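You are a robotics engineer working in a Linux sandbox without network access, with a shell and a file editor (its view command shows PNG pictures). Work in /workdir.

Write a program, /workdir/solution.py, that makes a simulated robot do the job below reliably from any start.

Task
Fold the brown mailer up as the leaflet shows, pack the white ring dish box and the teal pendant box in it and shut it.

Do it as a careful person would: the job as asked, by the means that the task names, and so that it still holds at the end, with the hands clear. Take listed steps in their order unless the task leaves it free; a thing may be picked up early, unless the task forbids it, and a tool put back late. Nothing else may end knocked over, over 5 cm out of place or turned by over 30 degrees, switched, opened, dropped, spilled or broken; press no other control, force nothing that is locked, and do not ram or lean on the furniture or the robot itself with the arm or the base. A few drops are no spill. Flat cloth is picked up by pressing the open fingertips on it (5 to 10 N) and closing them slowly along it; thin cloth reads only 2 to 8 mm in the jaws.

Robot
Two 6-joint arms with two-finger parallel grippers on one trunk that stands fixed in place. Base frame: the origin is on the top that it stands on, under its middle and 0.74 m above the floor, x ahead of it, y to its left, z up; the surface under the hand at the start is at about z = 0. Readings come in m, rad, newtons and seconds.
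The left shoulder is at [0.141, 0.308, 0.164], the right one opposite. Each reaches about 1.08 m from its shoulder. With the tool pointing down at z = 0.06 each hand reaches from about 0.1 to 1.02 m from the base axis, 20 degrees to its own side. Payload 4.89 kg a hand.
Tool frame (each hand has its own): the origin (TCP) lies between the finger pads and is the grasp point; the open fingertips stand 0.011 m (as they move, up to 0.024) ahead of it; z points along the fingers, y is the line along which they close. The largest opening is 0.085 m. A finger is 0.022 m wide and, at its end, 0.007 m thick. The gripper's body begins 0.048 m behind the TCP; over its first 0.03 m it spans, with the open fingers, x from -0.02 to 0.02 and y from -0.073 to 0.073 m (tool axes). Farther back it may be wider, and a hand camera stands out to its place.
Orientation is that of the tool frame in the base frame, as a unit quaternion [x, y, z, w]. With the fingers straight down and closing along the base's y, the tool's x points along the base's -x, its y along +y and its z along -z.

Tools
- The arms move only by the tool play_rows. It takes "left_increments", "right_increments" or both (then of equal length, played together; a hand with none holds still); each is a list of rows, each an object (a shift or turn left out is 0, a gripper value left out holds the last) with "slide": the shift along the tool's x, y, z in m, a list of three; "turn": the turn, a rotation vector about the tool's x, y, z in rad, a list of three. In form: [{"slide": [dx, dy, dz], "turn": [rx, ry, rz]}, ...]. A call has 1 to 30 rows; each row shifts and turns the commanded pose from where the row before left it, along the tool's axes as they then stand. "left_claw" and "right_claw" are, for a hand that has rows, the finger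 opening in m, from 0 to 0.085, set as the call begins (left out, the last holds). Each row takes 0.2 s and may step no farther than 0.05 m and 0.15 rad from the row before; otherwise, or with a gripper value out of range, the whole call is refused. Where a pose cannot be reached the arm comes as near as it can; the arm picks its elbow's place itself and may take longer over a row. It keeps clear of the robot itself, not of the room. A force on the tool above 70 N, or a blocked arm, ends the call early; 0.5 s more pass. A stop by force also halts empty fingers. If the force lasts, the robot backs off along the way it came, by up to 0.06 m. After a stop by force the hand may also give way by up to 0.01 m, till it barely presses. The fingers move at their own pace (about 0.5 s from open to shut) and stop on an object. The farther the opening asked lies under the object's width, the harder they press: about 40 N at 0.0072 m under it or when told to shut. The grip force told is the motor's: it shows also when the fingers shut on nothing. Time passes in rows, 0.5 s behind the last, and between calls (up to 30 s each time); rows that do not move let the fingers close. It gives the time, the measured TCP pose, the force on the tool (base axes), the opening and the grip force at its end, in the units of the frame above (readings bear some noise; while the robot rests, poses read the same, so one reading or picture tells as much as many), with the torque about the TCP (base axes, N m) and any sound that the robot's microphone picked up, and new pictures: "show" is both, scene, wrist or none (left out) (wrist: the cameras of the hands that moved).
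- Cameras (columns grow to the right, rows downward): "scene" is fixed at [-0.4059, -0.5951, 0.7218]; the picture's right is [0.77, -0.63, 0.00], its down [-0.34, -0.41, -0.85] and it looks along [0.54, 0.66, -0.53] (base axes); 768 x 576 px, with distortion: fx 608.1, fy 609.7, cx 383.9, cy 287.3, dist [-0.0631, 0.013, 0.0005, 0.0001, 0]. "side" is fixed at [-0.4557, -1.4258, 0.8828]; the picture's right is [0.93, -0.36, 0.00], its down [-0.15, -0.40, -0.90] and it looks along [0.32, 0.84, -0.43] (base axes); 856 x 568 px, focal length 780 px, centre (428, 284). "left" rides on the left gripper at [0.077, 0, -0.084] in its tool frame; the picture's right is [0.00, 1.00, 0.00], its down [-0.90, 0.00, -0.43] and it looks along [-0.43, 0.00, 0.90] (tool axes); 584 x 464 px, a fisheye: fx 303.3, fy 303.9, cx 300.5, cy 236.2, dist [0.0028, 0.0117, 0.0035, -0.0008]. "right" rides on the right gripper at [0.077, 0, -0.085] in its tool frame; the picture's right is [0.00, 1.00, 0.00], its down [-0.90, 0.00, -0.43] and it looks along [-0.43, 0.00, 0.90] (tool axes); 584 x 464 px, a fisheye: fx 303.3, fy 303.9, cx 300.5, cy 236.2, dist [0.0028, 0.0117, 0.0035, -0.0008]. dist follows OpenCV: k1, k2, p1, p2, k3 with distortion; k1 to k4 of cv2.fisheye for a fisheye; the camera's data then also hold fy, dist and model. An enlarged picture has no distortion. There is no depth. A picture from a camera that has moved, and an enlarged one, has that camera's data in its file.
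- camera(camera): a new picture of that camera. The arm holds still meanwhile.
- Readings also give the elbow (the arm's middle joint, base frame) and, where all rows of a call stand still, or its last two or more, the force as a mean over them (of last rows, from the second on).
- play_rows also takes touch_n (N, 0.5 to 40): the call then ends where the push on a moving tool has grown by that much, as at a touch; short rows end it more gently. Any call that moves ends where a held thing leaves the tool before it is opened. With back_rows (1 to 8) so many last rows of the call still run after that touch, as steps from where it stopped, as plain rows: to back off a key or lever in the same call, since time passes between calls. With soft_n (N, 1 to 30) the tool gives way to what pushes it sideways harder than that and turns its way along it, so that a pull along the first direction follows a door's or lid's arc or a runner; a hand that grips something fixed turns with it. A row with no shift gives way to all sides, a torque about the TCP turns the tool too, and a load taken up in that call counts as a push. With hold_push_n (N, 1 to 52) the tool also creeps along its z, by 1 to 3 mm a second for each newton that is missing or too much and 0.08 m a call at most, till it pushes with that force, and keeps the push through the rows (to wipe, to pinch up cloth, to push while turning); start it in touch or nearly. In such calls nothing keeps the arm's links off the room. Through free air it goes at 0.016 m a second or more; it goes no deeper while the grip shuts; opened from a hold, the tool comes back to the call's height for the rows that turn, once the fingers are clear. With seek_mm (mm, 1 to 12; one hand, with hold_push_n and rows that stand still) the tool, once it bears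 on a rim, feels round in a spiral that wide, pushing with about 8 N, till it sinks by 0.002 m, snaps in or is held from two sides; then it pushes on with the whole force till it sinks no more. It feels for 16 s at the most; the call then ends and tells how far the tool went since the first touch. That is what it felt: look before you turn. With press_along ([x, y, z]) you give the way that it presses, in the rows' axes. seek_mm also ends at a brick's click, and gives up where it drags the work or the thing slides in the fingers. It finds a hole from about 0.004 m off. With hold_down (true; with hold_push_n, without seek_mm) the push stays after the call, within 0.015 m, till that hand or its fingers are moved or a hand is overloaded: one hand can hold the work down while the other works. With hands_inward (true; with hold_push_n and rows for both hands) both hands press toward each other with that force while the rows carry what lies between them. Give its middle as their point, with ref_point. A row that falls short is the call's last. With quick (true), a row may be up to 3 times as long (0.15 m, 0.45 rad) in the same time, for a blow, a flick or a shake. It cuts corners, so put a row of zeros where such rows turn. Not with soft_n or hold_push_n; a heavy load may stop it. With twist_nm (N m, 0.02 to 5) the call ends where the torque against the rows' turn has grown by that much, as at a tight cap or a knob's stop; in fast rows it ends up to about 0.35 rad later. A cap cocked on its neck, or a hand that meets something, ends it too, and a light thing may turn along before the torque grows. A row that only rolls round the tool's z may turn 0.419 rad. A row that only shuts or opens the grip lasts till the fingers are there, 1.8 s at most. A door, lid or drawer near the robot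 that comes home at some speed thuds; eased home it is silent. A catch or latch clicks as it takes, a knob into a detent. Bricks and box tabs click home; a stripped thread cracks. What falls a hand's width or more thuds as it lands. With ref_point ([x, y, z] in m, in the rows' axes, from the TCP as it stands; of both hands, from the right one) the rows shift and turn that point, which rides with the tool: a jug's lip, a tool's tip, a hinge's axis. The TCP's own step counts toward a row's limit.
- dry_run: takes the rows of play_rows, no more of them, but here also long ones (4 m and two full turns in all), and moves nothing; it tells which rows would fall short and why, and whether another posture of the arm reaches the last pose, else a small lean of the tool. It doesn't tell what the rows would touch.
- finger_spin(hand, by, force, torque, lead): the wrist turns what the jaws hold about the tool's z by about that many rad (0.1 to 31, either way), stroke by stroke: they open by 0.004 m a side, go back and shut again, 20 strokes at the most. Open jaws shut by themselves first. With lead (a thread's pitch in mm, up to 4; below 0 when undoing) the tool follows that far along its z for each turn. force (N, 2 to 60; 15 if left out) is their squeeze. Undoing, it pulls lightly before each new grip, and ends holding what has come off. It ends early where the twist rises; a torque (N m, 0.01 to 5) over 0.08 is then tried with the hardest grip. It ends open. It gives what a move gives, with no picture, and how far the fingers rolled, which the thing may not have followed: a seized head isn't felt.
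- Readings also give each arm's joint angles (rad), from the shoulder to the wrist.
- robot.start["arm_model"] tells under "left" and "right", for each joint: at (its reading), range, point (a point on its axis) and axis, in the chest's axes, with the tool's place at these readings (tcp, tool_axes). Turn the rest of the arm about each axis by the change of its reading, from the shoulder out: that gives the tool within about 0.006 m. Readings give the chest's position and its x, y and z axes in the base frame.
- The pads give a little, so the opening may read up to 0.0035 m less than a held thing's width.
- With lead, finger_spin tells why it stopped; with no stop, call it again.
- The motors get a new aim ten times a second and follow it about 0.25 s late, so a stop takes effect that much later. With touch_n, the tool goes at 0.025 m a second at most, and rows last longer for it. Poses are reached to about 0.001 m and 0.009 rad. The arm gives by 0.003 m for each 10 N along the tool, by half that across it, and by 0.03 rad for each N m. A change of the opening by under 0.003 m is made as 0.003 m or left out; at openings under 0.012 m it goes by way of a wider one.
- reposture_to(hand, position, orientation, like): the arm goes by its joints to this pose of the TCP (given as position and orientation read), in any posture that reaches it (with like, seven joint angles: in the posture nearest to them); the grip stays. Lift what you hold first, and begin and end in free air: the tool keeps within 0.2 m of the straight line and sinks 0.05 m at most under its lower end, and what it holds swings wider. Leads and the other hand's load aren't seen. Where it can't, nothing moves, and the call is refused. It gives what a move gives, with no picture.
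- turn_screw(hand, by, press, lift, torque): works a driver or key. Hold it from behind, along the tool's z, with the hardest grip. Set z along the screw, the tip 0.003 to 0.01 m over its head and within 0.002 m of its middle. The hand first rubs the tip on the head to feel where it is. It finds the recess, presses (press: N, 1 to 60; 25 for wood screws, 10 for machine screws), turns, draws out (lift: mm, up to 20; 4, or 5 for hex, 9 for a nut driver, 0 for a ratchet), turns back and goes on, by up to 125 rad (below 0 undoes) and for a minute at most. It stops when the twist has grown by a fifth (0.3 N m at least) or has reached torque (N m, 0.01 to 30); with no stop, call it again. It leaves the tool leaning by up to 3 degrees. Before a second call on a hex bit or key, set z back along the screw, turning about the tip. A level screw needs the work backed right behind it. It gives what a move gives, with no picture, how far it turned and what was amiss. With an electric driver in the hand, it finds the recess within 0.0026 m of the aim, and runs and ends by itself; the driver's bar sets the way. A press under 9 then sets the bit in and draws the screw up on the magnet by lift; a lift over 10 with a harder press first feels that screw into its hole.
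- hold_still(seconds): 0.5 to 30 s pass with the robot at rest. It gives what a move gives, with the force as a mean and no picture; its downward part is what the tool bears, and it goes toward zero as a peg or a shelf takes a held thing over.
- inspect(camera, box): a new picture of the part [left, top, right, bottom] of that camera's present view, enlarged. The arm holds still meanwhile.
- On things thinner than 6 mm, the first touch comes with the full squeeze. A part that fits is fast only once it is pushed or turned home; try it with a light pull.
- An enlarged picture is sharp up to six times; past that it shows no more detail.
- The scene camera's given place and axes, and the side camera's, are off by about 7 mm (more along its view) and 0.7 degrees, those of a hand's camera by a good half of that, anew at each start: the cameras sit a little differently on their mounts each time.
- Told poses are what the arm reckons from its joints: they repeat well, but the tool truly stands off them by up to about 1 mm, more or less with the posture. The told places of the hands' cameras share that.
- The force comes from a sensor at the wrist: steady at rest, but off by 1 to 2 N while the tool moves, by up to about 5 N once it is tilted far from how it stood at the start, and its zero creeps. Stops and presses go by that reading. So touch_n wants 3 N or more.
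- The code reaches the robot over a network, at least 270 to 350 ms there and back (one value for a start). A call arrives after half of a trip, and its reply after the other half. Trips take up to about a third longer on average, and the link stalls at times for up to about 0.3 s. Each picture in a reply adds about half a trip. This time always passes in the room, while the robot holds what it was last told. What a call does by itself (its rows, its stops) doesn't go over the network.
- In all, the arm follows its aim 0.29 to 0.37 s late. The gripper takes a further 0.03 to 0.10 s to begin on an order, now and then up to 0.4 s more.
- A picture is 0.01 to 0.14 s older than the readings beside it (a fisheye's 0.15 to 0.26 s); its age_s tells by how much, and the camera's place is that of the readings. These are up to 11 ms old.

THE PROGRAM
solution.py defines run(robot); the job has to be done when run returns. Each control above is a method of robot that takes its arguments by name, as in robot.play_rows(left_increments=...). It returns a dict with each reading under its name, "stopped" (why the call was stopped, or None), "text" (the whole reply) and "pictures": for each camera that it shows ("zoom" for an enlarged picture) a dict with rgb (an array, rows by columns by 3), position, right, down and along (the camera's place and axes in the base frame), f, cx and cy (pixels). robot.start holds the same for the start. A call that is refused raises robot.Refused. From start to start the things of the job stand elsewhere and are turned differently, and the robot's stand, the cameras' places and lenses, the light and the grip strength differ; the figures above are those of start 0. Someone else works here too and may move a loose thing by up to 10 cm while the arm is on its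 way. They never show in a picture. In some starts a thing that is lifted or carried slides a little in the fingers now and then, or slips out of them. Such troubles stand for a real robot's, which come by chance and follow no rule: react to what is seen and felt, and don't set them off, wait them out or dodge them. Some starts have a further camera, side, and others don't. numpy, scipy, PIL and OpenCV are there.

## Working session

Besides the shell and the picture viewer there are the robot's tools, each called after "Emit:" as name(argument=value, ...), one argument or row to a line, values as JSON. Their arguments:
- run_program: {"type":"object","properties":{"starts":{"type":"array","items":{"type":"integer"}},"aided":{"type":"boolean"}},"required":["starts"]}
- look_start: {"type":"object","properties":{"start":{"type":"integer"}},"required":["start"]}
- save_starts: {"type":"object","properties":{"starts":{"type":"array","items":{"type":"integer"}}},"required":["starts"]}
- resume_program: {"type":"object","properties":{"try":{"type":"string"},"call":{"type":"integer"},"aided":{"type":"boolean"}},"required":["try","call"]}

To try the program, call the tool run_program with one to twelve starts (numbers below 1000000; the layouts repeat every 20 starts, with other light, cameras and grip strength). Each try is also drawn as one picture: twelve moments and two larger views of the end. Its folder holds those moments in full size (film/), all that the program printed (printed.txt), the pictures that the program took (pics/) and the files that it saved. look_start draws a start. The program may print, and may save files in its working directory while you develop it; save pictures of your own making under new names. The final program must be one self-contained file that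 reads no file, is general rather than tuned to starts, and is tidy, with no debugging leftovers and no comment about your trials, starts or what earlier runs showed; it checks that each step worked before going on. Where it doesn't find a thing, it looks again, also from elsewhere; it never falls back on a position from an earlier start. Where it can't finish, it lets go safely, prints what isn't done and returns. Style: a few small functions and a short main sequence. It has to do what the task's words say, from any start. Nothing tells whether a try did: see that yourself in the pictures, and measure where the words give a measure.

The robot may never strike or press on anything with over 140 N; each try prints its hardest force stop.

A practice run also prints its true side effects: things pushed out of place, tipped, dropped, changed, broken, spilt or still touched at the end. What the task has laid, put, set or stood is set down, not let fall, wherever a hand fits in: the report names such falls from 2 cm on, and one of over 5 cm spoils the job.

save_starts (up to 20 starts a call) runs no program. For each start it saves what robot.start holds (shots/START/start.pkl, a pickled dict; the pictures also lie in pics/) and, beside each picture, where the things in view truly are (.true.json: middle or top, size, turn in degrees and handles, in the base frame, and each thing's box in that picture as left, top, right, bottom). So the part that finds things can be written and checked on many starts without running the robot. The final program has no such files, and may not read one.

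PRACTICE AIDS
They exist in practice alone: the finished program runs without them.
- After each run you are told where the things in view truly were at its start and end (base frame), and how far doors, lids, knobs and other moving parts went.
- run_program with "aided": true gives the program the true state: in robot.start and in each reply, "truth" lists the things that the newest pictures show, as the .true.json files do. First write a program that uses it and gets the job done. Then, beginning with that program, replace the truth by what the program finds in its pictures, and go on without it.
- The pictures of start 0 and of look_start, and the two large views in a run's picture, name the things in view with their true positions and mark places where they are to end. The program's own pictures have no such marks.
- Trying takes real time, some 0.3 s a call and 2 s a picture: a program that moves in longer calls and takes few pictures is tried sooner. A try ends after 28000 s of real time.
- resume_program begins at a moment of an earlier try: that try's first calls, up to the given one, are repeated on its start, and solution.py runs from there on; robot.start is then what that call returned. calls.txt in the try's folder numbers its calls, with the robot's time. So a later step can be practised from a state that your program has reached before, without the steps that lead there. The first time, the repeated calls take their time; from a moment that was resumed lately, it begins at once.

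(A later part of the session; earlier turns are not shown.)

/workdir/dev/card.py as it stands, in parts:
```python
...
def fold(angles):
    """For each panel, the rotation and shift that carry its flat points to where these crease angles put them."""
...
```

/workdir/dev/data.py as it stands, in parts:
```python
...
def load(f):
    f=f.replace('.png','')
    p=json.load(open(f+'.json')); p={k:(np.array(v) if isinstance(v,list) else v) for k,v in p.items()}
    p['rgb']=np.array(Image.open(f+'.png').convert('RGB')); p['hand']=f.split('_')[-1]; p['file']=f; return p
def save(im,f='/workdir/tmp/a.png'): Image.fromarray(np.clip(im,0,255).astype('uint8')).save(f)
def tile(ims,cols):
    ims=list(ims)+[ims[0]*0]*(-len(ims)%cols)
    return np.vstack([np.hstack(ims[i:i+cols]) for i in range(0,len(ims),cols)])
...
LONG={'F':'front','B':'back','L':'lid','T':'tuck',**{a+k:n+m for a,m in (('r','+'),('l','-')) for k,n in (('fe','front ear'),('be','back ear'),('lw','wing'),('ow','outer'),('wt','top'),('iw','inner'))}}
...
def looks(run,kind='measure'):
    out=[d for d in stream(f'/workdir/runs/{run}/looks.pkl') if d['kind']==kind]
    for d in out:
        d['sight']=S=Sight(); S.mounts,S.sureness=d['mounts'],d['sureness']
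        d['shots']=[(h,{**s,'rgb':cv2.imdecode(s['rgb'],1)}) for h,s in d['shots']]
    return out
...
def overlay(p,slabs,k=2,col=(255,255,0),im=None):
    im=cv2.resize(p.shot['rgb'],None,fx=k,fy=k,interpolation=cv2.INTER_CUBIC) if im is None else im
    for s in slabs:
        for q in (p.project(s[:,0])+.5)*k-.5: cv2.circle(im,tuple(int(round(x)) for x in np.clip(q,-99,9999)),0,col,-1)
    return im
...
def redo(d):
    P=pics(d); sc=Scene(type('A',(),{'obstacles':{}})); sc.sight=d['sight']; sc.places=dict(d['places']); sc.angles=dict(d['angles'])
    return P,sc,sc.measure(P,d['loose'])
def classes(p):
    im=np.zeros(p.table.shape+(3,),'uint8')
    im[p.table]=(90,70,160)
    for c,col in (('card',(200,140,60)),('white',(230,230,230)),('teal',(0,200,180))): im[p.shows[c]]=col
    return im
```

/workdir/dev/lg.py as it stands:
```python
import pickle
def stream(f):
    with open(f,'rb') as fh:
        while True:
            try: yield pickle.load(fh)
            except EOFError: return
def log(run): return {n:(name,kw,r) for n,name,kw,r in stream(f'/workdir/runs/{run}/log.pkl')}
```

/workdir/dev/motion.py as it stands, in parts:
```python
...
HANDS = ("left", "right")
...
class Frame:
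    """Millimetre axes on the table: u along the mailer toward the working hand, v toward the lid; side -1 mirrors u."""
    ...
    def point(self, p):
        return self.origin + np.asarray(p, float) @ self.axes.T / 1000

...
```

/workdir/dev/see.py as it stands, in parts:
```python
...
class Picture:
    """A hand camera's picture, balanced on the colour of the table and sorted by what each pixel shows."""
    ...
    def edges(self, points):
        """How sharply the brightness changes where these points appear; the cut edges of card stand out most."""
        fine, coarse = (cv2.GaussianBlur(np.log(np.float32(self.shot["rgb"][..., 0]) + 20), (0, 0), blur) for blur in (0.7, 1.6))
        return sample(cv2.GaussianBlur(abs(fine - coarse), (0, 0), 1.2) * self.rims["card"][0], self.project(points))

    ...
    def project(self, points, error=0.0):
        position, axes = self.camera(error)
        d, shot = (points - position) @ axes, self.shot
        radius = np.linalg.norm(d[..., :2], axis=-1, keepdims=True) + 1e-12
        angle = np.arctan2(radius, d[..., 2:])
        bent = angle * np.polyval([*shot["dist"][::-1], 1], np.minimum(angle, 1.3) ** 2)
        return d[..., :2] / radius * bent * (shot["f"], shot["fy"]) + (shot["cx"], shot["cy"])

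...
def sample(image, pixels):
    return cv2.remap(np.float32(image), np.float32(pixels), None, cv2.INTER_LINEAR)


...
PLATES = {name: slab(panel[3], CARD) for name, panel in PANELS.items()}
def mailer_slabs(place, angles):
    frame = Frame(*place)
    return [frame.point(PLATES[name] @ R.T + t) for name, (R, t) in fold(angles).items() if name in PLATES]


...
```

```bash
cd /workdir && cat dev/see.py dev/data.py
```

```text
TABLE_COLOUR = np.float32([1.04, 1.0, 1.39])
CELL = 0.004
GRID = np.stack(np.meshgrid(np.arange(-0.5, 0.8, CELL), np.arange(-1.0, 1.0, CELL), [0.0], indexing="ij"), -1)[:, :, 0]


def grown(mask, by):
    return cv2.distanceTransform(np.uint8(~mask), cv2.DIST_L2, 3) <= by


def bands(mask, width):
    return mask & grown(~mask, width), grown(mask, width) & ~mask


class Picture:
    """A hand camera's picture, balanced on the colour of the table and sorted by what each pixel shows."""

    def __init__(self, hand, shot, mount):
        self.hand, self.shot, self.mount = hand, shot, mount
        rgb = cv2.GaussianBlur(np.float32(shot["rgb"]), (0, 0), 0.8)
        r, g, b = cv2.split(rgb)
        purple = (b - g) / (g + 20) * (r > 0.85 * g)
        r, g, b = cv2.split(rgb * TABLE_COLOUR / np.median(rgb[purple >= 0.5 * np.percentile(purple, 98)], axis=0))
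        self.table = (b > 1.2 * g + 0.03) & (r > 0.88 * g)
        card = (r > 1.28 * b + 0.03) & (r > 1.08 * g)
        teal = (g > 1.25 * r + 0.03) & (b < 1.1 * g)
        white = (g > 0.9) & (abs(r - b) < 0.16 * g) & ~teal
        self.shows, self.known = {"card": card, "teal": teal, "white": white}, self.table | card | teal | white
        thing = ~self.table & ~card & (g > 0.45)
        self.rims = {"card": (grown(card, 2), b - 0.66 * r), **dict.fromkeys(("teal", "white"), (grown(thing, 2), np.maximum(b - g, 0)))}
        self.backdrop = grown(self.table | (g > 0.8) & ~card, 1)

    def edges(self, points):
        """How sharply the brightness changes where these points appear; the cut edges of card stand out most."""
        fine, coarse = (cv2.GaussianBlur(np.log(np.float32(self.shot["rgb"][..., 0]) + 20), (0, 0), blur) for blur in (0.7, 1.6))
        return sample(cv2.GaussianBlur(abs(fine - coarse), (0, 0), 1.2) * self.rims["card"][0], self.project(points))

    def ground(self, colour):
        return self.table if colour == "card" else self.table | self.shows["card"]

    def camera(self, error=0.0):
        told, off = np.array([self.shot[k] for k in ("right", "down", "along")]).T, self.mount + error
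        return self.shot["position"] + told @ off[:3], told @ Rot.from_rotvec(off[3:]).as_matrix()

    def project(self, points, error=0.0):
        position, axes = self.camera(error)
        d, shot = (points - position) @ axes, self.shot
        radius = np.linalg.norm(d[..., :2], axis=-1, keepdims=True) + 1e-12
        angle = np.arctan2(radius, d[..., 2:])
        bent = angle * np.polyval([*shot["dist"][::-1], 1], np.minimum(angle, 1.3) ** 2)
        return d[..., :2] / radius * bent * (shot["f"], shot["fy"]) + (shot["cx"], shot["cy"])

    def cover(self, slabs, error=0.0):
        """The pixels that these slabs would cover."""
        mask = np.zeros(self.table.shape, np.uint8)
        for slab in np.split(np.int32(16 * self.project(np.vstack(slabs), error)), np.cumsum([len(s) for s in slabs[:-1]])):
            for share in np.linspace(0, 1, 2 + np.abs(slab[:, 1] - slab[:, 0]).max() // 48):
                cv2.fillPoly(mask, [np.int32(slab[:, 0] + share * (slab[:, 1] - slab[:, 0]))], 1, shift=4)
        return mask > 0

    def outline(self, slabs, colour, reach, error):
        """Matches the slabs' outline to the picture: which points, across which way, and how many pixels off."""
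        inside, outside = self.rims[colour]
        pixels = self.project(np.vstack(slabs), error)
        ends = [self.project(np.vstack([np.roll(s[:, 0], k, 0) for s in slabs]), error) for k in (1, -1)]
        normal = (ends[1] - ends[0]) @ [[0, 1], [-1, 0]]
        normal = np.vstack([normal, -normal]) / np.tile(np.linalg.norm(normal, axis=1) + 1e-9, 2)[:, None]
        index = np.tile(np.arange(len(pixels)), 2)
        face = np.einsum("nfk,nk->nf", pixels[index], normal).argmax(1)
        steps = np.arange(-reach - 2, reach + 3)
        probes = pixels[index, face][:, None] + steps[:, None] * normal[:, None]
        bare = sample(self.cover(slabs, error), probes[:, reach + 4:reach + 6 + reach // 3]).max(1) < 0.5
        profile = sample(outside, probes)
        rise = profile[:, 2:] - profile[:, :-2]
        score = np.minimum(rise[:, 1:-1], 0.15 + 0.2 * rise[:, 1:-1]) * (1 - 0.3 * abs(steps[2:-2]) / reach)
        score *= sample(inside, probes[:, :-4]) * sample(self.backdrop, probes[:, 4:])
        best, rows = score.argmax(1), np.arange(len(score))
        before, peak, after = (rise[rows, best + k] for k in range(3))
        keep = bare & (score.max(1) > 0.09) & (peak >= before) & (peak > after)
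        off = best - reach + 0.5 * (after - before) / np.maximum(2 * peak - before - after, 1e-6)
        return (index[keep], face[keep]), normal[keep], off[keep]


def sample(image, pixels):
    return cv2.remap(np.float32(image), np.float32(pixels), None, cv2.INTER_LINEAR)


def slab(corners, thickness, step=6.0):
    """Points round an outline, on the lower and the upper face of a plate."""
    corners = np.array(corners, float)
    rim = np.vstack([np.linspace(a, b, int(np.hypot(*(b - a)) / step) + 1, endpoint=False) for a, b in zip(corners, np.roll(corners, -1, 0))])
    return np.stack([np.c_[rim, np.full(len(rim), z)] for z in (0, thickness)], 1)


def oblong(length, near, far):
    return [(-length / 2, near), (length / 2, near), (length / 2, far), (-length / 2, far)]


PLATES = {name: slab(panel[3], CARD) for name, panel in PANELS.items()}


def mailer_slabs(place, angles):
    frame = Frame(*place)
    return [frame.point(PLATES[name] @ R.T + t) for name, (R, t) in fold(angles).items() if name in PLATES]


def box_slabs(colour, place, floor=0):
    length, width, height = BOXES[colour]
    return [Frame(*place).point(slab(oblong(length, -width / 2, width / 2), height, 3) + (0, 0, floor))]


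def leaflet_slabs(place):
    return [Frame(*place).point(slab(oblong(420, -95, 95), 2))]


def match(pictures, slabs, colour, width=5, errors=(0.0, 0.0)):
    """How well the slabs' outline parts this colour from the ground: near 1 if wholly, about 0.5 or less if not at all."""
    right, wrong = np.zeros(2), np.full(2, 50.0)
    for picture in pictures:
        inner, outer = bands(picture.cover(slabs, errors[HANDS.index(picture.hand)]), width)
        own, ground = picture.shows[colour], picture.ground(colour)
        right += (inner & own).sum(), (outer & ground).sum()
        wrong += (inner & ground).sum(), 0.6 * (outer & own).sum()
    return min(right / (right + wrong))


def rough_angle(pictures, place, angles, crease):
    """The angle of a crease, as near its expected one as may be, at which the mailer covers the most card and the least else."""
    def merit(change):
        slabs = mailer_slabs(place, {**angles, crease: angles[crease] + change})
        return sum((1.0 * p.shows["card"] - p.backdrop)[p.cover(slabs)].sum() - 25 * abs(change) for p in pictures)

    return angles[crease] + max((change for change in range(-90, 31, 5) if angles[crease] + change > -15), key=merit)


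def flap_angle(pictures, place, angles, flap):
    """The angle at which a flap's rim lies on edges in the pictures, for flaps that are seen against other card."""
    trials = np.arange(-36, 130, 2.0)
    rims = [PLATES[flap].mean(1) @ R.T + t for R, t in (fold({**angles, flap: angle})[flap] for angle in trials)]
    return trials[sum(picture.edges(Frame(*place).point(rims)).sum(1) for picture in pictures).argmax()]


def plan_view(pictures, layer, z=0.0):
    """For each cell of the level z, the mean of a layer over the pictures that show the cell."""
    total, count = 0.0, 0.0
    for picture in pictures:
        pixels = picture.project(GRID + (0, 0, z))
        total, count = total + sample(layer(picture), pixels), count + sample(picture.known, pixels)
    return total / np.maximum(count, 1)


def footprint(slabs, origin=GRID[0, 0, :2], size=GRID.shape[:2]):
    mask = np.zeros(size, np.uint8)
    for part in slabs:
        cv2.fillPoly(mask, [np.int32(np.round((part[:, 0, :2] - origin) / CELL))[:, ::-1]], 1)
    return mask > 0


def likeliest(pictures, slabs_at, colour, z=0.0):
    """The place where a shape has the most of this colour within it and of the ground round it, and that share."""
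    layers = plan_view(pictures, lambda p: p.shows[colour], z), plan_view(pictures, lambda p: p.ground(colour), z)
    half = int(max(np.linalg.norm(part[..., :2], axis=-1).max() for part in slabs_at((0, 0, 0))) / CELL) + 6
    found = []
    for yaw in np.arange(-180, 180, 4.0):
        rims = bands(footprint(slabs_at((0, 0, yaw)), -half * CELL, (2 * half + 1,) * 2), 4)
        score = np.prod([cv2.filter2D(layer, -1, rim / rim.sum()) for layer, rim in zip(layers, rims)], 0)
        found.append((score.max(), *GRID.reshape(-1, 3)[score.argmax(), :2], yaw))
    return np.array(max(found)[1:]), max(found)[0]


class Sight:
    """Fits shapes to the hand cameras' pictures, and learns on the way how these cameras sit on their mounts."""

    def __init__(self):
        self.mounts = np.zeros((2, 6))
        self.sureness = np.diag(np.tile([0.004] * 3 + [0.007] * 3, 2) ** -2.0)

    def picture(self, hand, shot):
        return Picture(hand, shot, self.mounts[HANDS.index(hand)])

    def fit(self, pictures, slabs_at, colour, guess, spread, reaches, learn):
        """Moves a shape's numbers from the guess till its outline lies on the pictures'. Gives them and how well it matches."""
        n, m = len(guess), len(guess) + 12
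        start = np.r_[guess, np.zeros(12 + 6 * len(pictures))]
        prior = np.diag(np.r_[spread, np.ones(12), np.tile([0.0004] * 3 + [0.0012] * 3, len(pictures))] ** -2.0)
        prior[n:m, n:m], x = self.sureness, start.copy()
        for reach in reaches:
            slabs, rows, offs = slabs_at(x[:n]), [], []
            points = np.vstack(slabs)
            motion = np.stack([(np.vstack(slabs_at(x[:n] + d)) - points) / 1e-4 for d in 1e-4 * np.eye(n)], -1)
            for i, picture in enumerate(pictures):
                mount, own = (slice(k, k + 6) for k in (n + 6 * HANDS.index(picture.hand), m + 6 * i))
                error = x[mount] + x[own]
                which, normal, off = picture.outline(slabs, colour, reach, error)
                seen, (position, axes) = points[which], picture.camera(error)
                slope = np.einsum("njk,nk->nj", picture.project(seen[:, None] + 1e-5 * np.eye(3), error) - picture.project(seen[:, None], error), normal) / 1e-5
                J = np.zeros((len(off), len(x)))
                J[:, :n] = np.einsum("nj,njp->np", slope, motion[which])
                J[:, mount] = J[:, own] = -np.c_[slope @ axes, np.cross(seen - position, slope) @ axes]
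                rows.append(J)
                offs.append(off)
            J, off, step = np.vstack(rows), np.concatenate(offs), np.zeros(len(x))
            for tolerance in reach * np.array([1, 0.5, 0.25, 0.25]):
                weight = 1.5 / reach / (1 + ((off - J @ step) / tolerance) ** 2) ** 2
                covariance = np.linalg.inv(prior + J.T * weight @ J)
                step = covariance @ (J.T * weight @ off + prior @ (start - x))
            x += step
        score = match(pictures, slabs_at(x[:n]), colour, errors=x[n:m].reshape(2, 6))
        if learn and score > 0.85:
            self.mounts += x[n:m].reshape(2, 6)
            self.sureness = np.linalg.inv(covariance[n:m, n:m])
        return x[:n], score
import sys; sys.path.insert(0,'/workdir/dev')
from m1 import *
import json, glob, os
def load(f):
    f=f.replace('.png','')
    p=json.load(open(f+'.json')); p={k:(np.array(v) if isinstance(v,list) else v) for k,v in p.items()}
    p['rgb']=np.array(Image.open(f+'.png').convert('RGB')); p['hand']=f.split('_')[-1]; p['file']=f; return p
def save(im,f='/workdir/tmp/a.png'): Image.fromarray(np.clip(im,0,255).astype('uint8')).save(f)
def tile(ims,cols):
    ims=list(ims)+[ims[0]*0]*(-len(ims)%cols)
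    return np.vstack([np.hstack(ims[i:i+cols]) for i in range(0,len(ims),cols)])
exec(open('/workdir/dev/old/dbg.py').read().split('class Spy')[0].replace('def note','def _note'))
LONG={'F':'front','B':'back','L':'lid','T':'tuck',**{a+k:n+m for a,m in (('r','+'),('l','-')) for k,n in (('fe','front ear'),('be','back ear'),('lw','wing'),('ow','outer'),('wt','top'),('iw','inner'))}}
def moment(run,n):
    log=pickle.load(open(f'/workdir/runs/{run}/log.pkl','rb')); T={}
    for k in sorted(log):
        if k<=n: T.update(truth(log[k]['r']))
    r=log[n]['r']; shots=[]
    for h in HANDS:
        R=Rot.from_quat(r[h+'_orientation']).as_matrix(); c=r[h+'_position']+R@[0.077,0,-0.0845]
        fs=[(np.linalg.norm(json.load(open(f))['position']-c),f) for f in glob.glob(f'/workdir/runs/{run}/pics/*_{h}.json')]
        if fs and min(fs)[0]<0.002: shots.append(load(min(fs)[1][:-5]))
    return shots,np.array([T['M'][0],T['M'][1],T['M'][3]]),{LONG[k]:v for k,v in T.items() if k in LONG}
from lg import *
def looks(run,kind='measure'):
    out=[d for d in stream(f'/workdir/runs/{run}/looks.pkl') if d['kind']==kind]
    for d in out:
        d['sight']=S=Sight(); S.mounts,S.sureness=d['mounts'],d['sureness']
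        d['shots']=[(h,{**s,'rgb':cv2.imdecode(s['rgb'],1)}) for h,s in d['shots']]
    return out
def pics(d): return [d['sight'].picture(h,s) for h,s in d['shots']]
def overlay(p,slabs,k=2,col=(255,255,0),im=None):
    im=cv2.resize(p.shot['rgb'],None,fx=k,fy=k,interpolation=cv2.INTER_CUBIC) if im is None else im
    for s in slabs:
        for q in (p.project(s[:,0])+.5)*k-.5: cv2.circle(im,tuple(int(round(x)) for x in np.clip(q,-99,9999)),0,col,-1)
    return im
def rows_of(run,n):
    L=log(run); r=[L[k][2] for k in range(n-1,0,-1) if k in L and 'left_position' in L[k][2]][0]
    P={h:(np.array(r[h+'_position']),Rot.from_quat(r[h+'_orientation']).as_matrix()) for h in HANDS}; W={h:L[n][1].get(h+'_claw',r[h+'_grip_width']) for h in HANDS}
    out=[dict(P)]; hs=[h for h in HANDS if h+'_increments' in L[n][1]]
    for i in range(len(L[n][1][hs[0]+'_increments'])):
        for h in hs:
            p,R=P[h]; row=L[n][1][h+'_increments'][i]; P[h]=p+R@row['slide'],R@Rot.from_rotvec(row['turn']).as_matrix()
        out.append(dict(P))
    r=L[n][2]
    return out,W,{h:(np.array(r[h+'_position']),Rot.from_quat(r[h+'_orientation']).as_matrix()) for h in HANDS}
def stage(run,name): return pickle.load(open(f'/workdir/runs/{run}/stage_{name}.pkl','rb'))
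def redo(d):
    P=pics(d); sc=Scene(type('A',(),{'obstacles':{}})); sc.sight=d['sight']; sc.places=dict(d['places']); sc.angles=dict(d['angles'])
    return P,sc,sc.measure(P,d['loose'])
def classes(p):
    im=np.zeros(p.table.shape+(3,),'uint8')
    im[p.table]=(90,70,160)
    for c,col in (('card',(200,140,60)),('white',(230,230,230)),('teal',(0,200,180))): im[p.shows[c]]=col
    return im
```

```bash
cd /workdir/dev && cat > q5.py <<'EOF'
from data import *
L=[d for d in looks('050_start100') if 'wing-' in d['loose']]
d=L[1]; P,sc,ok=redo(d); print(ok,sc.places['card'],{k:round(v) for k,v in sc.angles.items()})
trials=np.arange(-36,130,2.0); flap='wing-'
rims=[PLATES[flap].mean(1)@R.T+t for R,t in (fold({**sc.angles,flap:a})[flap] for a in trials)]
s=P[0].edges(Frame(*sc.places['card']).point(rims)).sum(1); print(dict(zip(trials.astype(int).tolist(),np.round(s,1).tolist())))
im=overlay(P[0],mailer_slabs(sc.places['card'],{**sc.angles,flap:103}))
im=overlay(P[0],[Frame(*sc.places['card']).point(rims[20])[:,None]],col=(255,0,0),im=im)
save(im)
EOF
OMP_NUM_THREADS=1 python q5.py | sed 's/\(\.[0-9]\)[0-9]*/\1/g'
```

```text
True [  0.2  -0.0 -92.2] {'front': 89, 'tuck': 14, 'back': 89, 'base': 0, 'lid': 0, 'back ear-': 90, 'front ear-': 92, 'outer-': 90, 'top-': 90, 'inner-': 90, 'back ear+': 92, 'front ear+': 90, 'outer+': 89, 'top+': 90, 'inner+': 90, 'wing+': 102, 'wing-': 4}
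{-36: 1.7, -34: 1.7, -32: 1.7, -30: 1.7, -28: 1.7, -26: 1.7, -24: 1.7, -22: 1.7, -20: 1.7, -18: 1.8, -16: 1.7, -14: 1.7, -12: 1.8, -10: 1.8, -8: 1.8, -6: 2.0, -4: 2.2, -2: 2.2, 0: 2.2, 2: 2.2, 4: 2.2, 6: 2.2, 8: 2.2, 10: 2.0, 12: 2.0, 14: 1.8, 16: 2.0, 18: 1.7, 20: 1.7, 22: 1.6, 24: 1.6, 26: 1.6, 28: 1.5, 30: 1.6, 32: 1.7, 34: 1.6, 36: 1.6, 38: 1.5, 40: 1.3, 42: 1.2, 44: 1.2, 46: 1.2, 48: 1.2, 50: 1.2, 52: 1.2, 54: 1.3, 56: 1.3, 58: 1.5, 60: 1.5, 62: 1.3, 64: 1.2, 66: 1.1, 68: 1.1, 70: 1.1, 72: 1.1, 74: 1.1, 76: 1.1, 78: 1.1, 80: 1.1, 82: 1.1, 84: 1.1, 86: 1.1, 88: 1.2, 90: 1.2, 92: 1.2, 94: 1.2, 96: 1.2, 98: 1.3, 100: 1.5, 102: 1.7, 104: 1.7, 106: 1.8, 108: 2.0, 110: 2.0, 112: 2.0, 114: 1.8, 116: 1.7, 118: 1.6, 120: 1.5, 122: 1.5, 124: 1.3, 126: 1.3, 128: 1.2}
```

View /workdir/tmp/a.png

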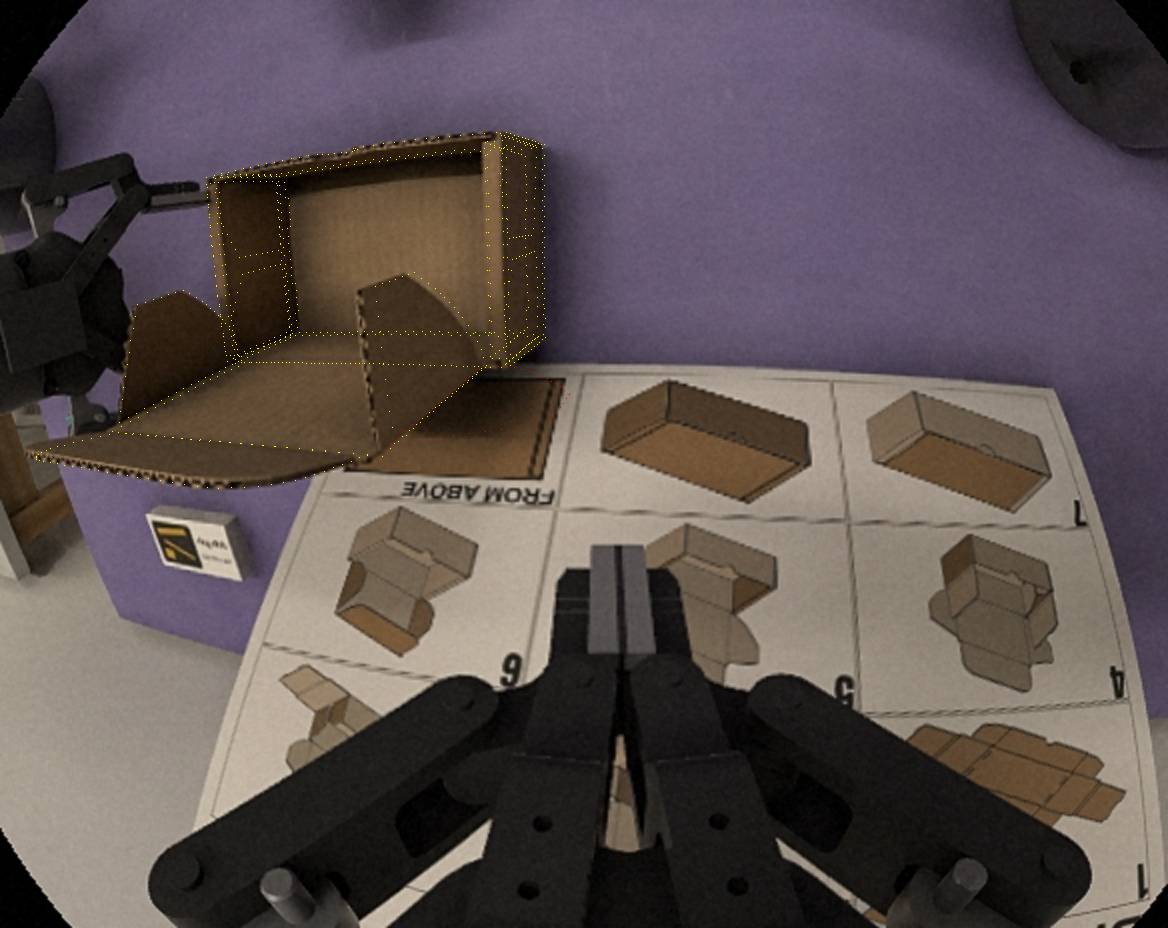

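```bash
cd /workdir/dev && cat dbg.py | head -120; cat lg.py; python - <<'EOF'
from data import *
d=looks('050_start100')[-1]; print(d.keys())
EOF
```

```text
import pickle, time, traceback, base64, copy
np.set_printoptions(precision=3, suppress=True, linewidth=200)

def note(*a):
    with open("notes.txt", "a") as f:
        print(*a, file=f)

SHORT = {"front wall": "F", "back wall": "B", "lid": "L", "tuck flap": "T"}
LONG = {'F':'front','B':'back','L':'lid','T':'tuck',**{a+k:n+m for a,m in (('r','+'),('l','-')) for k,n in (('fe','front ear'),('be','back ear'),('lw','wing'),('ow','outer'),('wt','top'),('iw','inner'))}}
def truth(r):
    out = {}
    for t in r.get("truth") or []:
        n = t["name"].replace("brown mailer ", "")
        if "now" in t:
            out[SHORT.get(n) or "".join(w[0] for w in n.split())] = t["now"]
        elif n == "brown mailer":
            out["M"] = (*t["centre"], t["yaw"], t.get("tilt"))
        elif n.startswith(("white", "teal")):
            out[n.split()[0]] = (*t["centre"], t["yaw"], t.get("tilt"))
    return out

def where():
    st = [f for f in traceback.extract_stack() if f.filename == traceback.extract_stack()[-1].filename and f.name not in
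          ("where", "call", "go", "move", "push", "travel", "wait", "shoot", "look", "<listcomp>", "<genexpr>", "attempt", "run", "staged", "spy_measure", "spy_find", "spy_holds", "keep", "check", "rest")]
    return f"{st[-1].name}:{st[-1].lineno}" if st else "?"

class Spy:
    """Logs every call."""
    def __init__(self, robot, n0=0):
        self._r, self.start, self.Refused, self.n, self.T, self.said = robot, robot.start, robot.Refused, n0, truth(robot.start), {}
        self.fresh = {}
    def __getattr__(self, name):
        def call(**kw):
            r = getattr(self._r, name)(**kw)
            self.n += 1
            self.T.update(truth(r))
            self.fresh = {**(self.fresh if name == "camera" else {}), **truth(r)}
            new = {k: v for k, v in self.T.items() if (self.said.get(k) != v if isinstance(v, tuple) else abs(self.said.get(k, 0) - v) > 2)}
            self.said.update(new)
            s = " ".join(f"{k}={v}".replace(" ", "") for k, v in sorted(new.items()))
            if name != "camera":
                f = lambda h: f"{h[0].upper() if h + '_increments' in kw else h[0]}{np.round(r[h + '_contact_force']).astype(int).tolist()}w{1000 * r[h + '_grip_width']:.1f}".replace(" ", "")
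                extra = [f"{k}:{str(v)[:110]}" for k, v in r.items() if (k in ("stopped", "heard") or "reach" in k) and v]
                note(f"#{self.n} {where()} t={r['t']}", f("left"), f("right"), s, *extra)
            elif s:
                note(f"#{self.n} cam", s)
            with open("log.pkl", "ab") as fh: pickle.dump((self.n, name, kw, {k: v for k, v in r.items() if k != "pictures"}), fh)
            return r
        return call

def keep(kind, scene, pictures, **more):
    shots = [(p.hand, {**p.shot, "rgb": cv2.imencode(".png", np.uint8(p.shot["rgb"]))[1]}) for p in pictures]
    with open("looks.pkl", "ab") as fh:
        pickle.dump(dict(kind=kind, n=scene.arms.robot.n, where=where(), shots=shots, places=scene.places, angles=scene.angles, mounts=scene.sight.mounts, sureness=scene.sight.sureness,
                         T=scene.arms.robot.fresh, hands={h: (scene.arms.pose(h), scene.arms.width(h)) for h in HANDS}, **more), fh)

_measure, _find, _run = Scene.measure, Scene.find, run
def spy_measure(self, pictures, loose):
    keep("measure", self, pictures, loose=list(loose))
    ok, T = _measure(self, pictures, loose), self.arms.robot.fresh
    if "M" in T:
        M = np.array(T["M"])[[0, 1, 3]]
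        e = self.places["card"] - M
        note("   LOOK", where(), ok, np.round([1000 * e[0], 1000 * e[1], wrap(e[2])], 1), *[f"{k}:{self.angles.get(n, 0):.0f}/{T[k]:.0f}" for k, n in LONG.items() if k in T and (n in loose and len(loose) < 6 or abs(self.angles.get(n, 0) - T[k]) > 5)])
        if OVERRIDE and (not ok or np.hypot(*e[:2]) > .004 or abs(wrap(e[2])) > 2 or any(abs(self.angles.get(n, 0) - T[k]) > (15 if k in "T" or n not in loose else 7) for k, n in LONG.items() if k in T)):
            note("   OVERRIDDEN")
            self.expect({"base": T["M"][4], **{n: T[k] for k, n in LONG.items() if k in T}}, M)
            return True
    else:
        note("   LOOK", where(), ok, self.places["card"], *[f"{k}:{self.angles.get(n, 0):.0f}" for k, n in LONG.items() if n in loose or k in "BFLT"])
    return ok
def spy_find(self, colour, pictures, *a, **k):
    if colour == "card" or len(pictures) < 10: keep("find", self, pictures, colour=colour)
    ok, T = _find(self, colour, pictures, *a, **k), self.arms.robot.T
    note("   FIND", where(), colour, ok, self.places.get(colour), T.get(colour, T.get("M")))
    return ok
def spy_holds(self, hand, colour, floor, _holds=Scene.holds):
    pictures = self.shoot(hand); keep("holds", self, pictures, colour=colour, floor=floor)
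    self.shoot = lambda h: pictures
    ok = _holds(self, hand, colour, floor); del self.shoot
    note("   HOLDS", colour, ok, self.arms.robot.T.get(colour))
    return ok
def match(pictures, slabs, colour, *a, _match=match, **k):
    m = _match(pictures, slabs, colour, *a, **k)
    if m < 0.85 or traceback.extract_stack()[-2].name == "pick_up": note("   match", colour, round(m, 2))
    return m
Scene.measure, Scene.find, Scene.holds = spy_measure, spy_find, spy_holds

def stage(step):
    def staged(arms, scene):
        global RESUME
        if "held" in vars(type(arms.robot._r)): arms.robot._r.scene = scene
        if RESUME:
            if step.__name__ != RESUME["stage"]: return
            st = pickle.loads(base64.b64decode(RESUME["state"])); RESUME = None
            arms.aim, arms.obstacles = st["aim"], st["obstacles"]
            arms.robot.T = {**st["T"], **arms.robot.T} if arms.robot.T else {}
            vars(scene).update(st["scene"]); vars(scene.sight).update(st["sight"])
            scene.leaflet = Frame(*scene.leaflet)
            scene.table = np.unpackbits(scene.table, count=GRID[..., 0].size).reshape(GRID.shape[:2]) > 0
        sc = {k: v for k, v in vars(scene).items() if k not in ("arms", "sight")}
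        if sc["table"] is not None: sc["table"], sc["leaflet"] = np.packbits(sc["table"]), sc["leaflet"].place
        pickle.dump(dict(n=arms.robot.n, aim=arms.aim, obstacles=arms.obstacles, scene=sc, sight=vars(scene.sight), T=arms.robot.T), open(f"stage_{step.__name__}.pkl", "wb"))
        note("== STAGE", step.__name__, arms.robot.n)
        try:
            step(arms, scene)
        except Exception as e:
            note("FAILED", repr(e), [f"{f.name}:{f.lineno}" for f in traceback.extract_tb(e.__traceback__) if f.name not in ("attempt", "<genexpr>")][1:])
            raise Failed(repr(e)[:80])
        if step.__name__ == UNTIL: raise Failed("until")
    staged.__doc__ = step.__name__[:6]
    return staged
STEPS = tuple(map(stage, STEPS))

def run(robot):
    _run(Spy(robot, RESUME["n"] if RESUME else 0))
import pickle
def stream(f):
    with open(f,'rb') as fh:
        while True:
            try: yield pickle.load(fh)
            except EOFError: return
def log(run): return {n:(name,kw,r) for n,name,kw,r in stream(f'/workdir/runs/{run}/log.pkl')}
dict_keys(['kind', 'n', 'where', 'shots', 'places', 'angles', 'mounts', 'sureness', 'T', 'hands', 'loose', 'sight'])
```

```bash
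cd /workdir/dev && cat > q6.py <<'EOF'
from data import *
INV={v:k for k,v in LONG.items()}
runs=sorted(os.path.basename(r) for p in ('046','049','050') for r in glob.glob(f'/workdir/runs/{p}_*'))[int(sys.argv[1])::2]
out=[]
for run in runs:
    for d in looks(run):
        flaps=[n for n in d['loose'] if 'ear' in n or 'wing' in n]
        if not flaps: continue
        P,sc,ok=redo(d)
        if ok:
            for f in flaps:
                if INV[f] in d['T']: out.append(dict(run=run,n=d['n'],shots=d['shots'],mounts=sc.sight.mounts,place=sc.places['card'],angles=sc.angles,flap=f,true=d['T'][INV[f]]))
pickle.dump(out,open(f'/workdir/tmp/flaps{sys.argv[1]}.pkl','wb'))
EOF
export OMP_NUM_THREADS=1; time (python q6.py 0 & python q6.py 1; wait)
cat > q7.py <<'EOF'
from data import *
D=pickle.load(open('../tmp/flaps0.pkl','rb'))+pickle.load(open('../tmp/flaps1.pkl','rb'))
trials=np.arange(-36,130,2.0); res={}
for d in D:
    (p,)=[Picture(h,s,d['mounts'][HANDS.index(h)]) for h,s in d['shots']]; f=d['flap']
    rims=Frame(*d['place']).point([PLATES[f].mean(1)@R.T+t for R,t in (fold({**d['angles'],f:a})[f] for a in trials)])
    e=p.edges(rims); inner=0.7*rims+0.3*rims.mean(1,keepdims=True)
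    sh=1-sample(p.backdrop,p.project(inner)).mean(1)
    for k,s in dict(old=e.sum(1),sh=e.sum(1)*sh,sq=np.sqrt(e).sum(1)**2*sh).items():
        near_=abs(trials-d['true'])<=14
        res.setdefault((k,f[:-1],d['true']>45),[]).append((round(float(s[near_].max()/s[abs(trials-d['true'])>24].max()),2),round(trials[s.argmax()]-d['true']),d['run'][-6:],d['n']))
for k in sorted(res,key=lambda k:k[1:]):
    r=sorted(res[k]); err=np.array([x[1] for x in r]); print(k,len(r),'err',err.min(),np.median(err),err.max(),'median margin',r[len(r)//2][0],'worst',r[:4])
EOF
python q7.py
```

```text
('old', 'back ear', True) 63 err -1 1.0 3 median margin 2.24 worst [(1.52, 2, 'art118', 150), (1.57, 0, 'tart74', 192), (1.6, 1, 'tart88', 181), (1.69, -1, 'tart68', 183)]
('sh', 'back ear', True) 63 err -1 1.0 3 median margin 2.27 worst [(1.56, 2, 'art118', 150), (1.6, 1, 'tart88', 181), (1.69, -1, 'tart68', 183), (1.72, 0, 'art110', 184)]
('sq', 'back ear', True) 63 err -1 1.0 3 median margin 2.47 worst [(1.71, 1, 'tart88', 181), (1.72, 2, 'art118', 150), (1.8, -1, 'tart68', 183), (1.82, 2, 'art110', 184)]
('old', 'front ear', False) 61 err -1 1.0 4 median margin 1.66 worst [(1.16, -1, 'tart73', 169), (1.25, 1, 'art118', 199), (1.34, 1, 'tart81', 141), (1.37, 2, 'art116', 127)]
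('sh', 'front ear', False) 61 err -1 1.0 4 median margin 1.68 worst [(1.16, -1, 'tart73', 169), (1.25, 1, 'art118', 199), (1.34, 1, 'tart81', 141), (1.37, 2, 'art116', 127)]
('sq', 'front ear', False) 61 err -1 1.0 14 median margin 1.92 worst [(1.47, -1, 'tart73', 169), (1.58, 3, 'tart66', 122), (1.59, 2, 'art116', 127), (1.6, 1, 'art118', 199)]
('old', 'front ear', True) 61 err -1 1.0 3 median margin 1.68 worst [(1.15, 1, 'art100', 183), (1.18, 2, 'art107', 186), (1.22, 2, 'tart88', 187), (1.23, 1, 'art116', 187)]
('sh', 'front ear', True) 61 err -1 1.0 3 median margin 1.7 worst [(1.15, 1, 'art100', 183), (1.27, 1, 'art116', 187), (1.31, 2, 'tart74', 198), (1.32, -1, 'art118', 211)]
('sq', 'front ear', True) 61 err -1 1.0 3 median margin 1.83 worst [(1.27, 1, 'art100', 183), (1.38, 2, 'art107', 186), (1.41, 1, 'art116', 187), (1.47, 1, 'tart85', 201)]
('old', 'wing', True) 60 err -101 1.0 11 median margin 1.42 worst [(0.86, -98, 'art100', 248), (0.91, -99, 'art100', 230), (0.92, -92, 'art100', 224), (0.93, -101, 'art100', 236)]
('sh', 'wing', True) 60 err -101 1.0 13 median margin 1.44 worst [(0.86, -98, 'art100', 248), (0.91, -99, 'art100', 230), (0.92, -92, 'art100', 224), (0.93, -101, 'art100', 236)]
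('sq', 'wing', True) 60 err -98 1.0 11 median margin 1.39 worst [(0.95, -98, 'art100', 248), (0.99, -26, 'tart93', 228), (1.05, 5, 'art100', 236), (1.05, 9, 'tart93', 234)]
real	0m38.:00s
user	1m14.900s
sys	0m1.956s
```

```bash
cd /workdir/dev && cat > q8.py <<'EOF'
from data import *
D=pickle.load(open('../tmp/flaps0.pkl','rb'))+pickle.load(open('../tmp/flaps1.pkl','rb'))
ims=[]
for d in D:
    if (d['run'][-6:],d['n']) not in (('art100',248),('tart93',228)): continue
    (p,)=[Picture(h,s,d['mounts'][HANDS.index(h)]) for h,s in d['shots']]; f=d['flap']; print(d['run'],f,d['true'],d['angles']['lid'],d['angles']['back'],d['angles']['base'])
    im=None
    for a,c in ((d['true'],(255,255,0)),(4,(255,0,0))):
        R,t=fold({**d['angles'],f:a})[f]; im=overlay(p,[Frame(*d['place']).point(PLATES[f].mean(1)@R.T+t)[:,None]],k=1,col=c,im=im)
    ims+=[im,classes(p)]
save(tile(ims,2))
EOF
python q8.py
```

```text
049_start93 wing+ 98.2 -0.5388234795874943 89.5065933611899 0.3538764868424662
050_start100 wing- 103.5 -0.2274024526644568 88.47903827187395 0.5409755341397142
```

View /workdir/tmp/a.png

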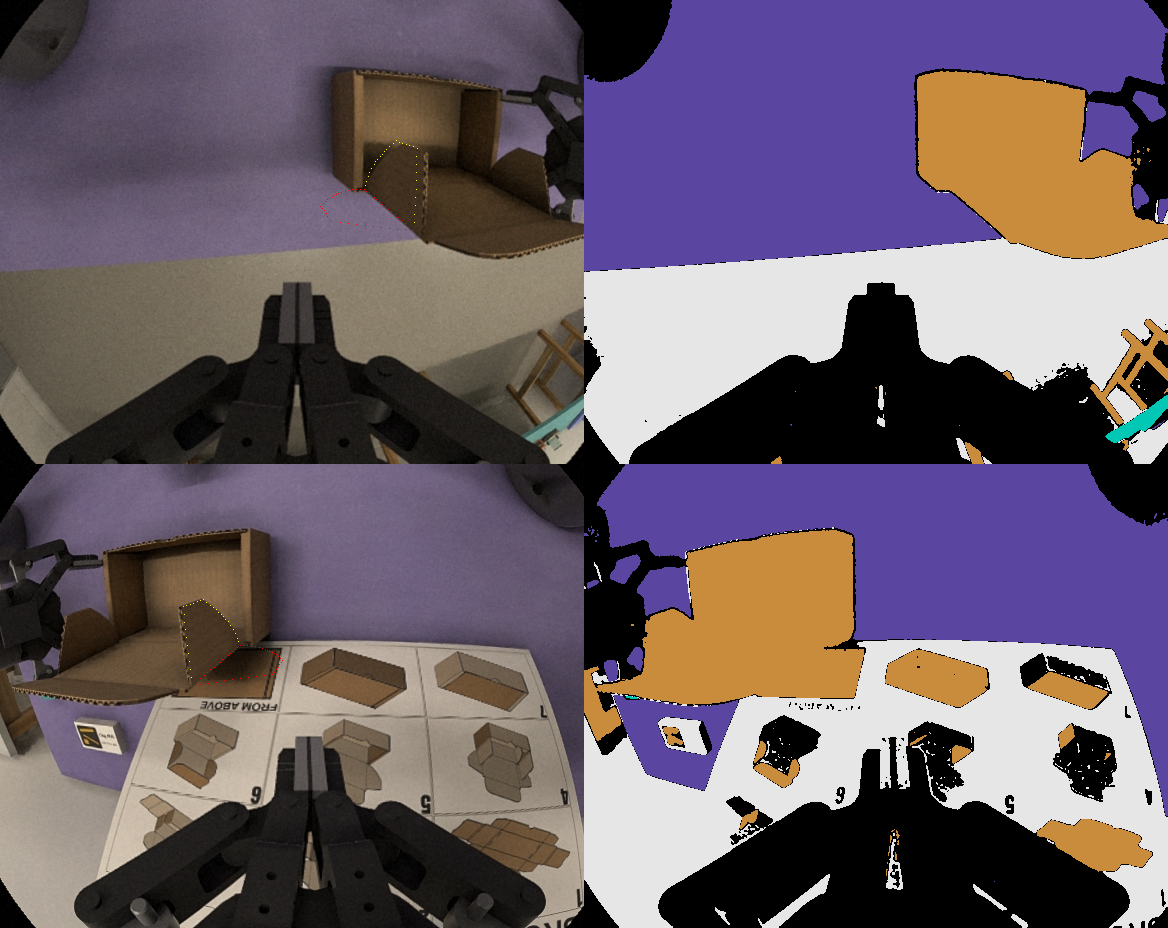

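```bash
cd /workdir/dev && cat > q7.py <<'EOF'
from data import *
D=pickle.load(open('../tmp/flaps0.pkl','rb'))+pickle.load(open('../tmp/flaps1.pkl','rb'))
trials=np.arange(-36,130,2.0); res={}
for d in D:
    (p,)=[Picture(h,s,d['mounts'][HANDS.index(h)]) for h,s in d['shots']]; f=d['flap']
    rims=Frame(*d['place']).point([PLATES[f].mean(1)@R.T+t for R,t in (fold({**d['angles'],f:a})[f] for a in trials)])
    free=np.linalg.norm(rims[0]-rims[-1],axis=1)>0.012
    e=p.edges(rims); fr=rims[:,free]
    along=np.array([0,0,1.])
    V=dict(old=e.sum(1),sq=np.sqrt(e[:,free]).sum(1)**2,
      z=np.max([np.sqrt(p.edges(fr+(0,0,z))).sum(1)**2 for z in np.arange(-.006,.0061,.002)],0),
      yz=np.max([np.sqrt(p.edges(fr+(x,0,z))).sum(1)**2 for z in np.arange(-.006,.0061,.002) for x in (-.0015,0,.0015)],0))
    for k,s in V.items():
        near_=abs(trials-d['true'])<=14
        res.setdefault((k,f[:-1],d['true']>45),[]).append((round(float(s[near_].max()/s[abs(trials-d['true'])>24].max()),2),round(trials[s.argmax()]-d['true']),d['run'][-6:],d['n']))
for k in sorted(res,key=lambda k:k[1:]):
    r=sorted(res[k]); err=np.array([x[1] for x in r]); print(k,len(r),'err',err.min(),np.median(err),err.max(),'median margin',r[len(r)//2][0],'worst',r[:4])
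EOF
python q7.py
```

```text
('old', 'back ear', True) 63 err -1 1.0 3 median margin 2.24 worst [(1.52, 2, 'art118', 150), (1.57, 0, 'tart74', 192), (1.6, 1, 'tart88', 181), (1.69, -1, 'tart68', 183)]
('sq', 'back ear', True) 63 err -1 1.0 3 median margin 4.14 worst [(2.4, 1, 'tart88', 181), (2.53, 2, 'art110', 184), (2.56, 2, 'art118', 150), (2.67, -1, 'tart68', 183)]
('z', 'back ear', True) 63 err -3 1.0 4 median margin 3.95 worst [(2.43, 3, 'tart88', 181), (2.5, 4, 'art110', 184), (2.53, 3, 'tart73', 175), (2.59, 2, 'art118', 150)]
('yz', 'back ear', True) 63 err -2 1.0 4 median margin 3.96 worst [(2.43, 3, 'tart88', 181), (2.46, 3, 'tart73', 175), (2.5, 4, 'art110', 184), (2.55, 0, 'art118', 150)]
('old', 'front ear', False) 61 err -1 1.0 4 median margin 1.66 worst [(1.16, -1, 'tart73', 169), (1.25, 1, 'art118', 199), (1.34, 1, 'tart81', 141), (1.37, 2, 'art116', 127)]
('sq', 'front ear', False) 61 err -1 1.0 14 median margin 2.61 worst [(1.74, -1, 'tart73', 169), (1.86, 2, 'art116', 127), (1.99, 1, 'tart72', 170), (2.05, 1, 'art118', 199)]
('z', 'front ear', False) 61 err -1 1.0 4 median margin 2.53 worst [(1.64, -1, 'tart73', 169), (1.87, 1, 'art118', 199), (1.88, 1, 'tart72', 170), (1.93, 4, 'art116', 127)]
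('yz', 'front ear', False) 61 err -3 1.0 14 median margin 2.46 worst [(1.67, 1, 'tart73', 169), (1.76, 1, 'tart66', 122), (1.87, 1, 'art118', 199), (1.88, 1, 'tart72', 170)]
('old', 'front ear', True) 61 err -1 1.0 3 median margin 1.68 worst [(1.15, 1, 'art100', 183), (1.18, 2, 'art107', 186), (1.22, 2, 'tart88', 187), (1.23, 1, 'art116', 187)]
('sq', 'front ear', True) 61 err -1 1.0 3 median margin 2.61 worst [(1.46, 1, 'art100', 183), (1.63, 2, 'art107', 186), (1.7, 1, 'art116', 187), (1.86, 1, 'tart85', 201)]
('z', 'front ear', True) 61 err -4 0.0 6 median margin 2.53 worst [(1.45, -3, 'art100', 183), (1.63, 4, 'art107', 186), (1.66, 1, 'art116', 187), (1.78, -1, 'tart85', 201)]
('yz', 'front ear', True) 61 err -3 0.0 6 median margin 2.49 worst [(1.49, -3, 'art100', 183), (1.65, 4, 'art107', 186), (1.7, 5, 'art116', 187), (1.71, -1, 'tart98', 205)]
('old', 'wing', True) 60 err -101 1.0 11 median margin 1.42 worst [(0.86, -98, 'art100', 248), (0.91, -99, 'art100', 230), (0.92, -92, 'art100', 224), (0.93, -101, 'art100', 236)]
('sq', 'wing', True) 60 err -98 1.0 12 median margin 1.74 worst [(0.94, -98, 'art100', 248), (1.01, 12, 'tart93', 228), (1.11, 1, 'tart73', 208), (1.11, 5, 'art100', 236)]
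('z', 'wing', True) 60 err -96 0.5 7 median margin 1.66 worst [(0.81, -96, 'art100', 248), (0.95, -41, 'tart73', 208), (0.97, -40, 'tart68', 222), (1.03, -2, 'art100', 242)]
('yz', 'wing', True) 60 err -94 1.0 7 median margin 1.6 worst [(0.82, -94, 'art100', 248), (0.9, -40, 'tart68', 222), (0.91, -39, 'tart73', 208), (0.98, -90, 'art100', 224)]
```

```bash
cd /workdir/dev && python - <<'EOF'
from lg import *
import numpy as np
for run,ns,h in (('050_start104',range(223,229),'right'),('050_start112',range(60,67),'right'),('050_start112',range(170,176),'right')):
    L=log(run)
    for n in ns:
        name,kw,r=L[n]
        if name=='camera': continue
        print(n,r['t'],{k[0]:(len(v),np.round(sum(np.array(x['slide']) for x in v)*1000,1).tolist()) for k,v in kw.items() if 'incr' in k},{k:v for k,v in kw.items() if 'claw' in k},r[h+'_position'],r[h+'_contact_force'],r[h+'_gripper_force'],r['stopped'] or '')
    print()
print(log('050_start104')[227][2]['text'][:900])
EOF
```

```text
223 582.5 {'r': (4, [0.0, -5.0, -11.2])} {'right_claw': 0.0} [0.2068, 0.0302, 0.0464] [0.1, 2.8, -4.7] 25.8 
224 584.4 {'r': (5, [-0.0, -1.5, 19.0])} {} [0.2071, 0.0306, 0.0394] [-5.9, -3.9, 28.0] 25.5 
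225 585.5 {'r': (1, [0.0, 0.0, 5.0])} {} [0.2075, 0.0303, 0.0352] [-2.2, -3.0, 28.9] 25.9 
226 586.6 {'r': (1, [0.0, 0.0, 5.0])} {} [0.2078, 0.0304, 0.0302] [-2.4, -3.8, 28.7] 25.7 
227 587.9 {'r': (1, [0.0, 0.0, 5.0])} {} [0.2081, 0.0303, 0.0273] [-0.3, 0.5, 2.6] 25.6 stopped in row 1 (right hand): the force on the tool passed its limit at 70 N (the readings are from after the stop); the commanded pose is now the measured one
228 590.5 {'l': (7, [-0.0, -0.4, -203.6])} {'left_claw': 0.039599999999999996} [0.2079, 0.0301, 0.0273] [-0.6, 0.4, 0.9] 25.7 

60 148.8 {'r': (1, [1.5, 1.7, 4.5])} {} [0.1123, 0.2012, 0.0272] [-4.9, -12.8, 39.9] 18.4 
61 150.0 {'r': (1, [0.6, 0.7, 1.7])} {} [0.1123, 0.2013, 0.0271] [-3.0, -12.9, 42.8] 18.4 
62 152.3 {'l': (7, [-0.0, 13.8, 17.7])} {} [0.1132, 0.202, 0.0273] [-1.6, -10.3, 41.8] 18.0 
63 154.3 {'l': (1, [0.0, 4.1, 0.4])} {} [0.1144, 0.2033, 0.0272] [0.9, -5.0, 39.5] 18.6 
64 155.6 {'l': (1, [0.0, 2.7, 0.3])} {} [0.1159, 0.2037, 0.0282] [2.9, -1.1, 2.9] 22.9 stopped in row 1 (right hand): the force on the tool passed its limit at 70 N (the readings are from after the stop); the commanded pose is now the measured one
65 157.3 {'l': (4, [1.1, 6.0, 2.3]), 'r': (4, [0.6, 6.5, 17.3])} {} [0.1158, 0.2039, 0.0272] [5.5, -1.9, 42.7] 17.6 
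66 159.1 {'l': (1, [-0.0, 2.8, 0.3])} {} [0.1163, 0.2043, 0.0272] [6.5, -0.3, 41.9] 18.4 

170 461.3 {'l': (12, [-0.0, -2.0, 3.0])} {'left_claw': 0.0} [0.1999, -0.1736, 0.0264] [-1.6, -2.9, 35.9] 18.2 
171 463.3 {'l': (5, [-66.0, 78.1, -145.2])} {'left_claw': 0.0} [0.1999, -0.1736, 0.0264] [-1.3, -3.2, 35.8] 17.5 
173 466.3 {'l': (6, [64.1, -68.7, 187.6])} {'left_claw': 0.035} [0.1997, -0.1741, 0.0272] [-0.4, 0.4, 0.1] 22.3 stopped in row 6 (right hand): the force on the tool passed its limit at 70 N (the readings are from after the stop); the commanded pose is now the measured one
174 467.5 {'l': (1, [2.5, -1.3, 39.1]), 'r': (1, [2.6, -0.7, 12.2])} {'left_claw': 0.035} [0.1995, -0.1742, 0.0265] [-2.6, -5.9, 38.5] 18.0 
175 469.4 {'r': (5, [10.8, -40.3, -159.0])} {} [0.1858, -0.2153, 0.172] [0.0, -0.2, -0.6] 22.6 

t: 587.9
left_position: [0.2102, 0.2011, 0.0564]
left_orientation: [0.003, 1.0, -0.001, 0.0]
left_contact_force: [0.0, -0.5, 0.5]
left_moment: [0.05, 0.01, 0.04]
left_grip_width: 0.0096
left_gripper_force: 26.2
left_joint angles: [0.44, -0.407, 0.0, 2.69, 2.283, 1.569, 0.435]
left_elbow: [-0.0949, 0.4851, 0.5539]
right_position: [0.2081, 0.0303, 0.0273]
right_orientation: [0.004, 1.0, 0.002, 0.002]
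right_contact_force: [-0.3, 0.5, 2.6]
right_moment: [-0.08, -0.03, 0.03]
right_grip_width: 0.0092
right_gripper_force: 25.6
right_joint angles: [0.967, 0.26, 0.0, 2.208, 2.473, 1.571, 0.976]
right_elbow: [0.1159, -0.3261, 0.5749]
right joints allow a turn about the tool's z of: [2.094, -4.014]
chest position: [0.0, 0.0001, 0.164]
chest axes: [[1.0, 0.0, 0.0], [0.0, 1.0, 0.0], [0.0, 0.0, 1.0]]
stops so far: 1, the hardest at 70 N
stopped in row 1 (right hand): the force on the tool passed its l
```

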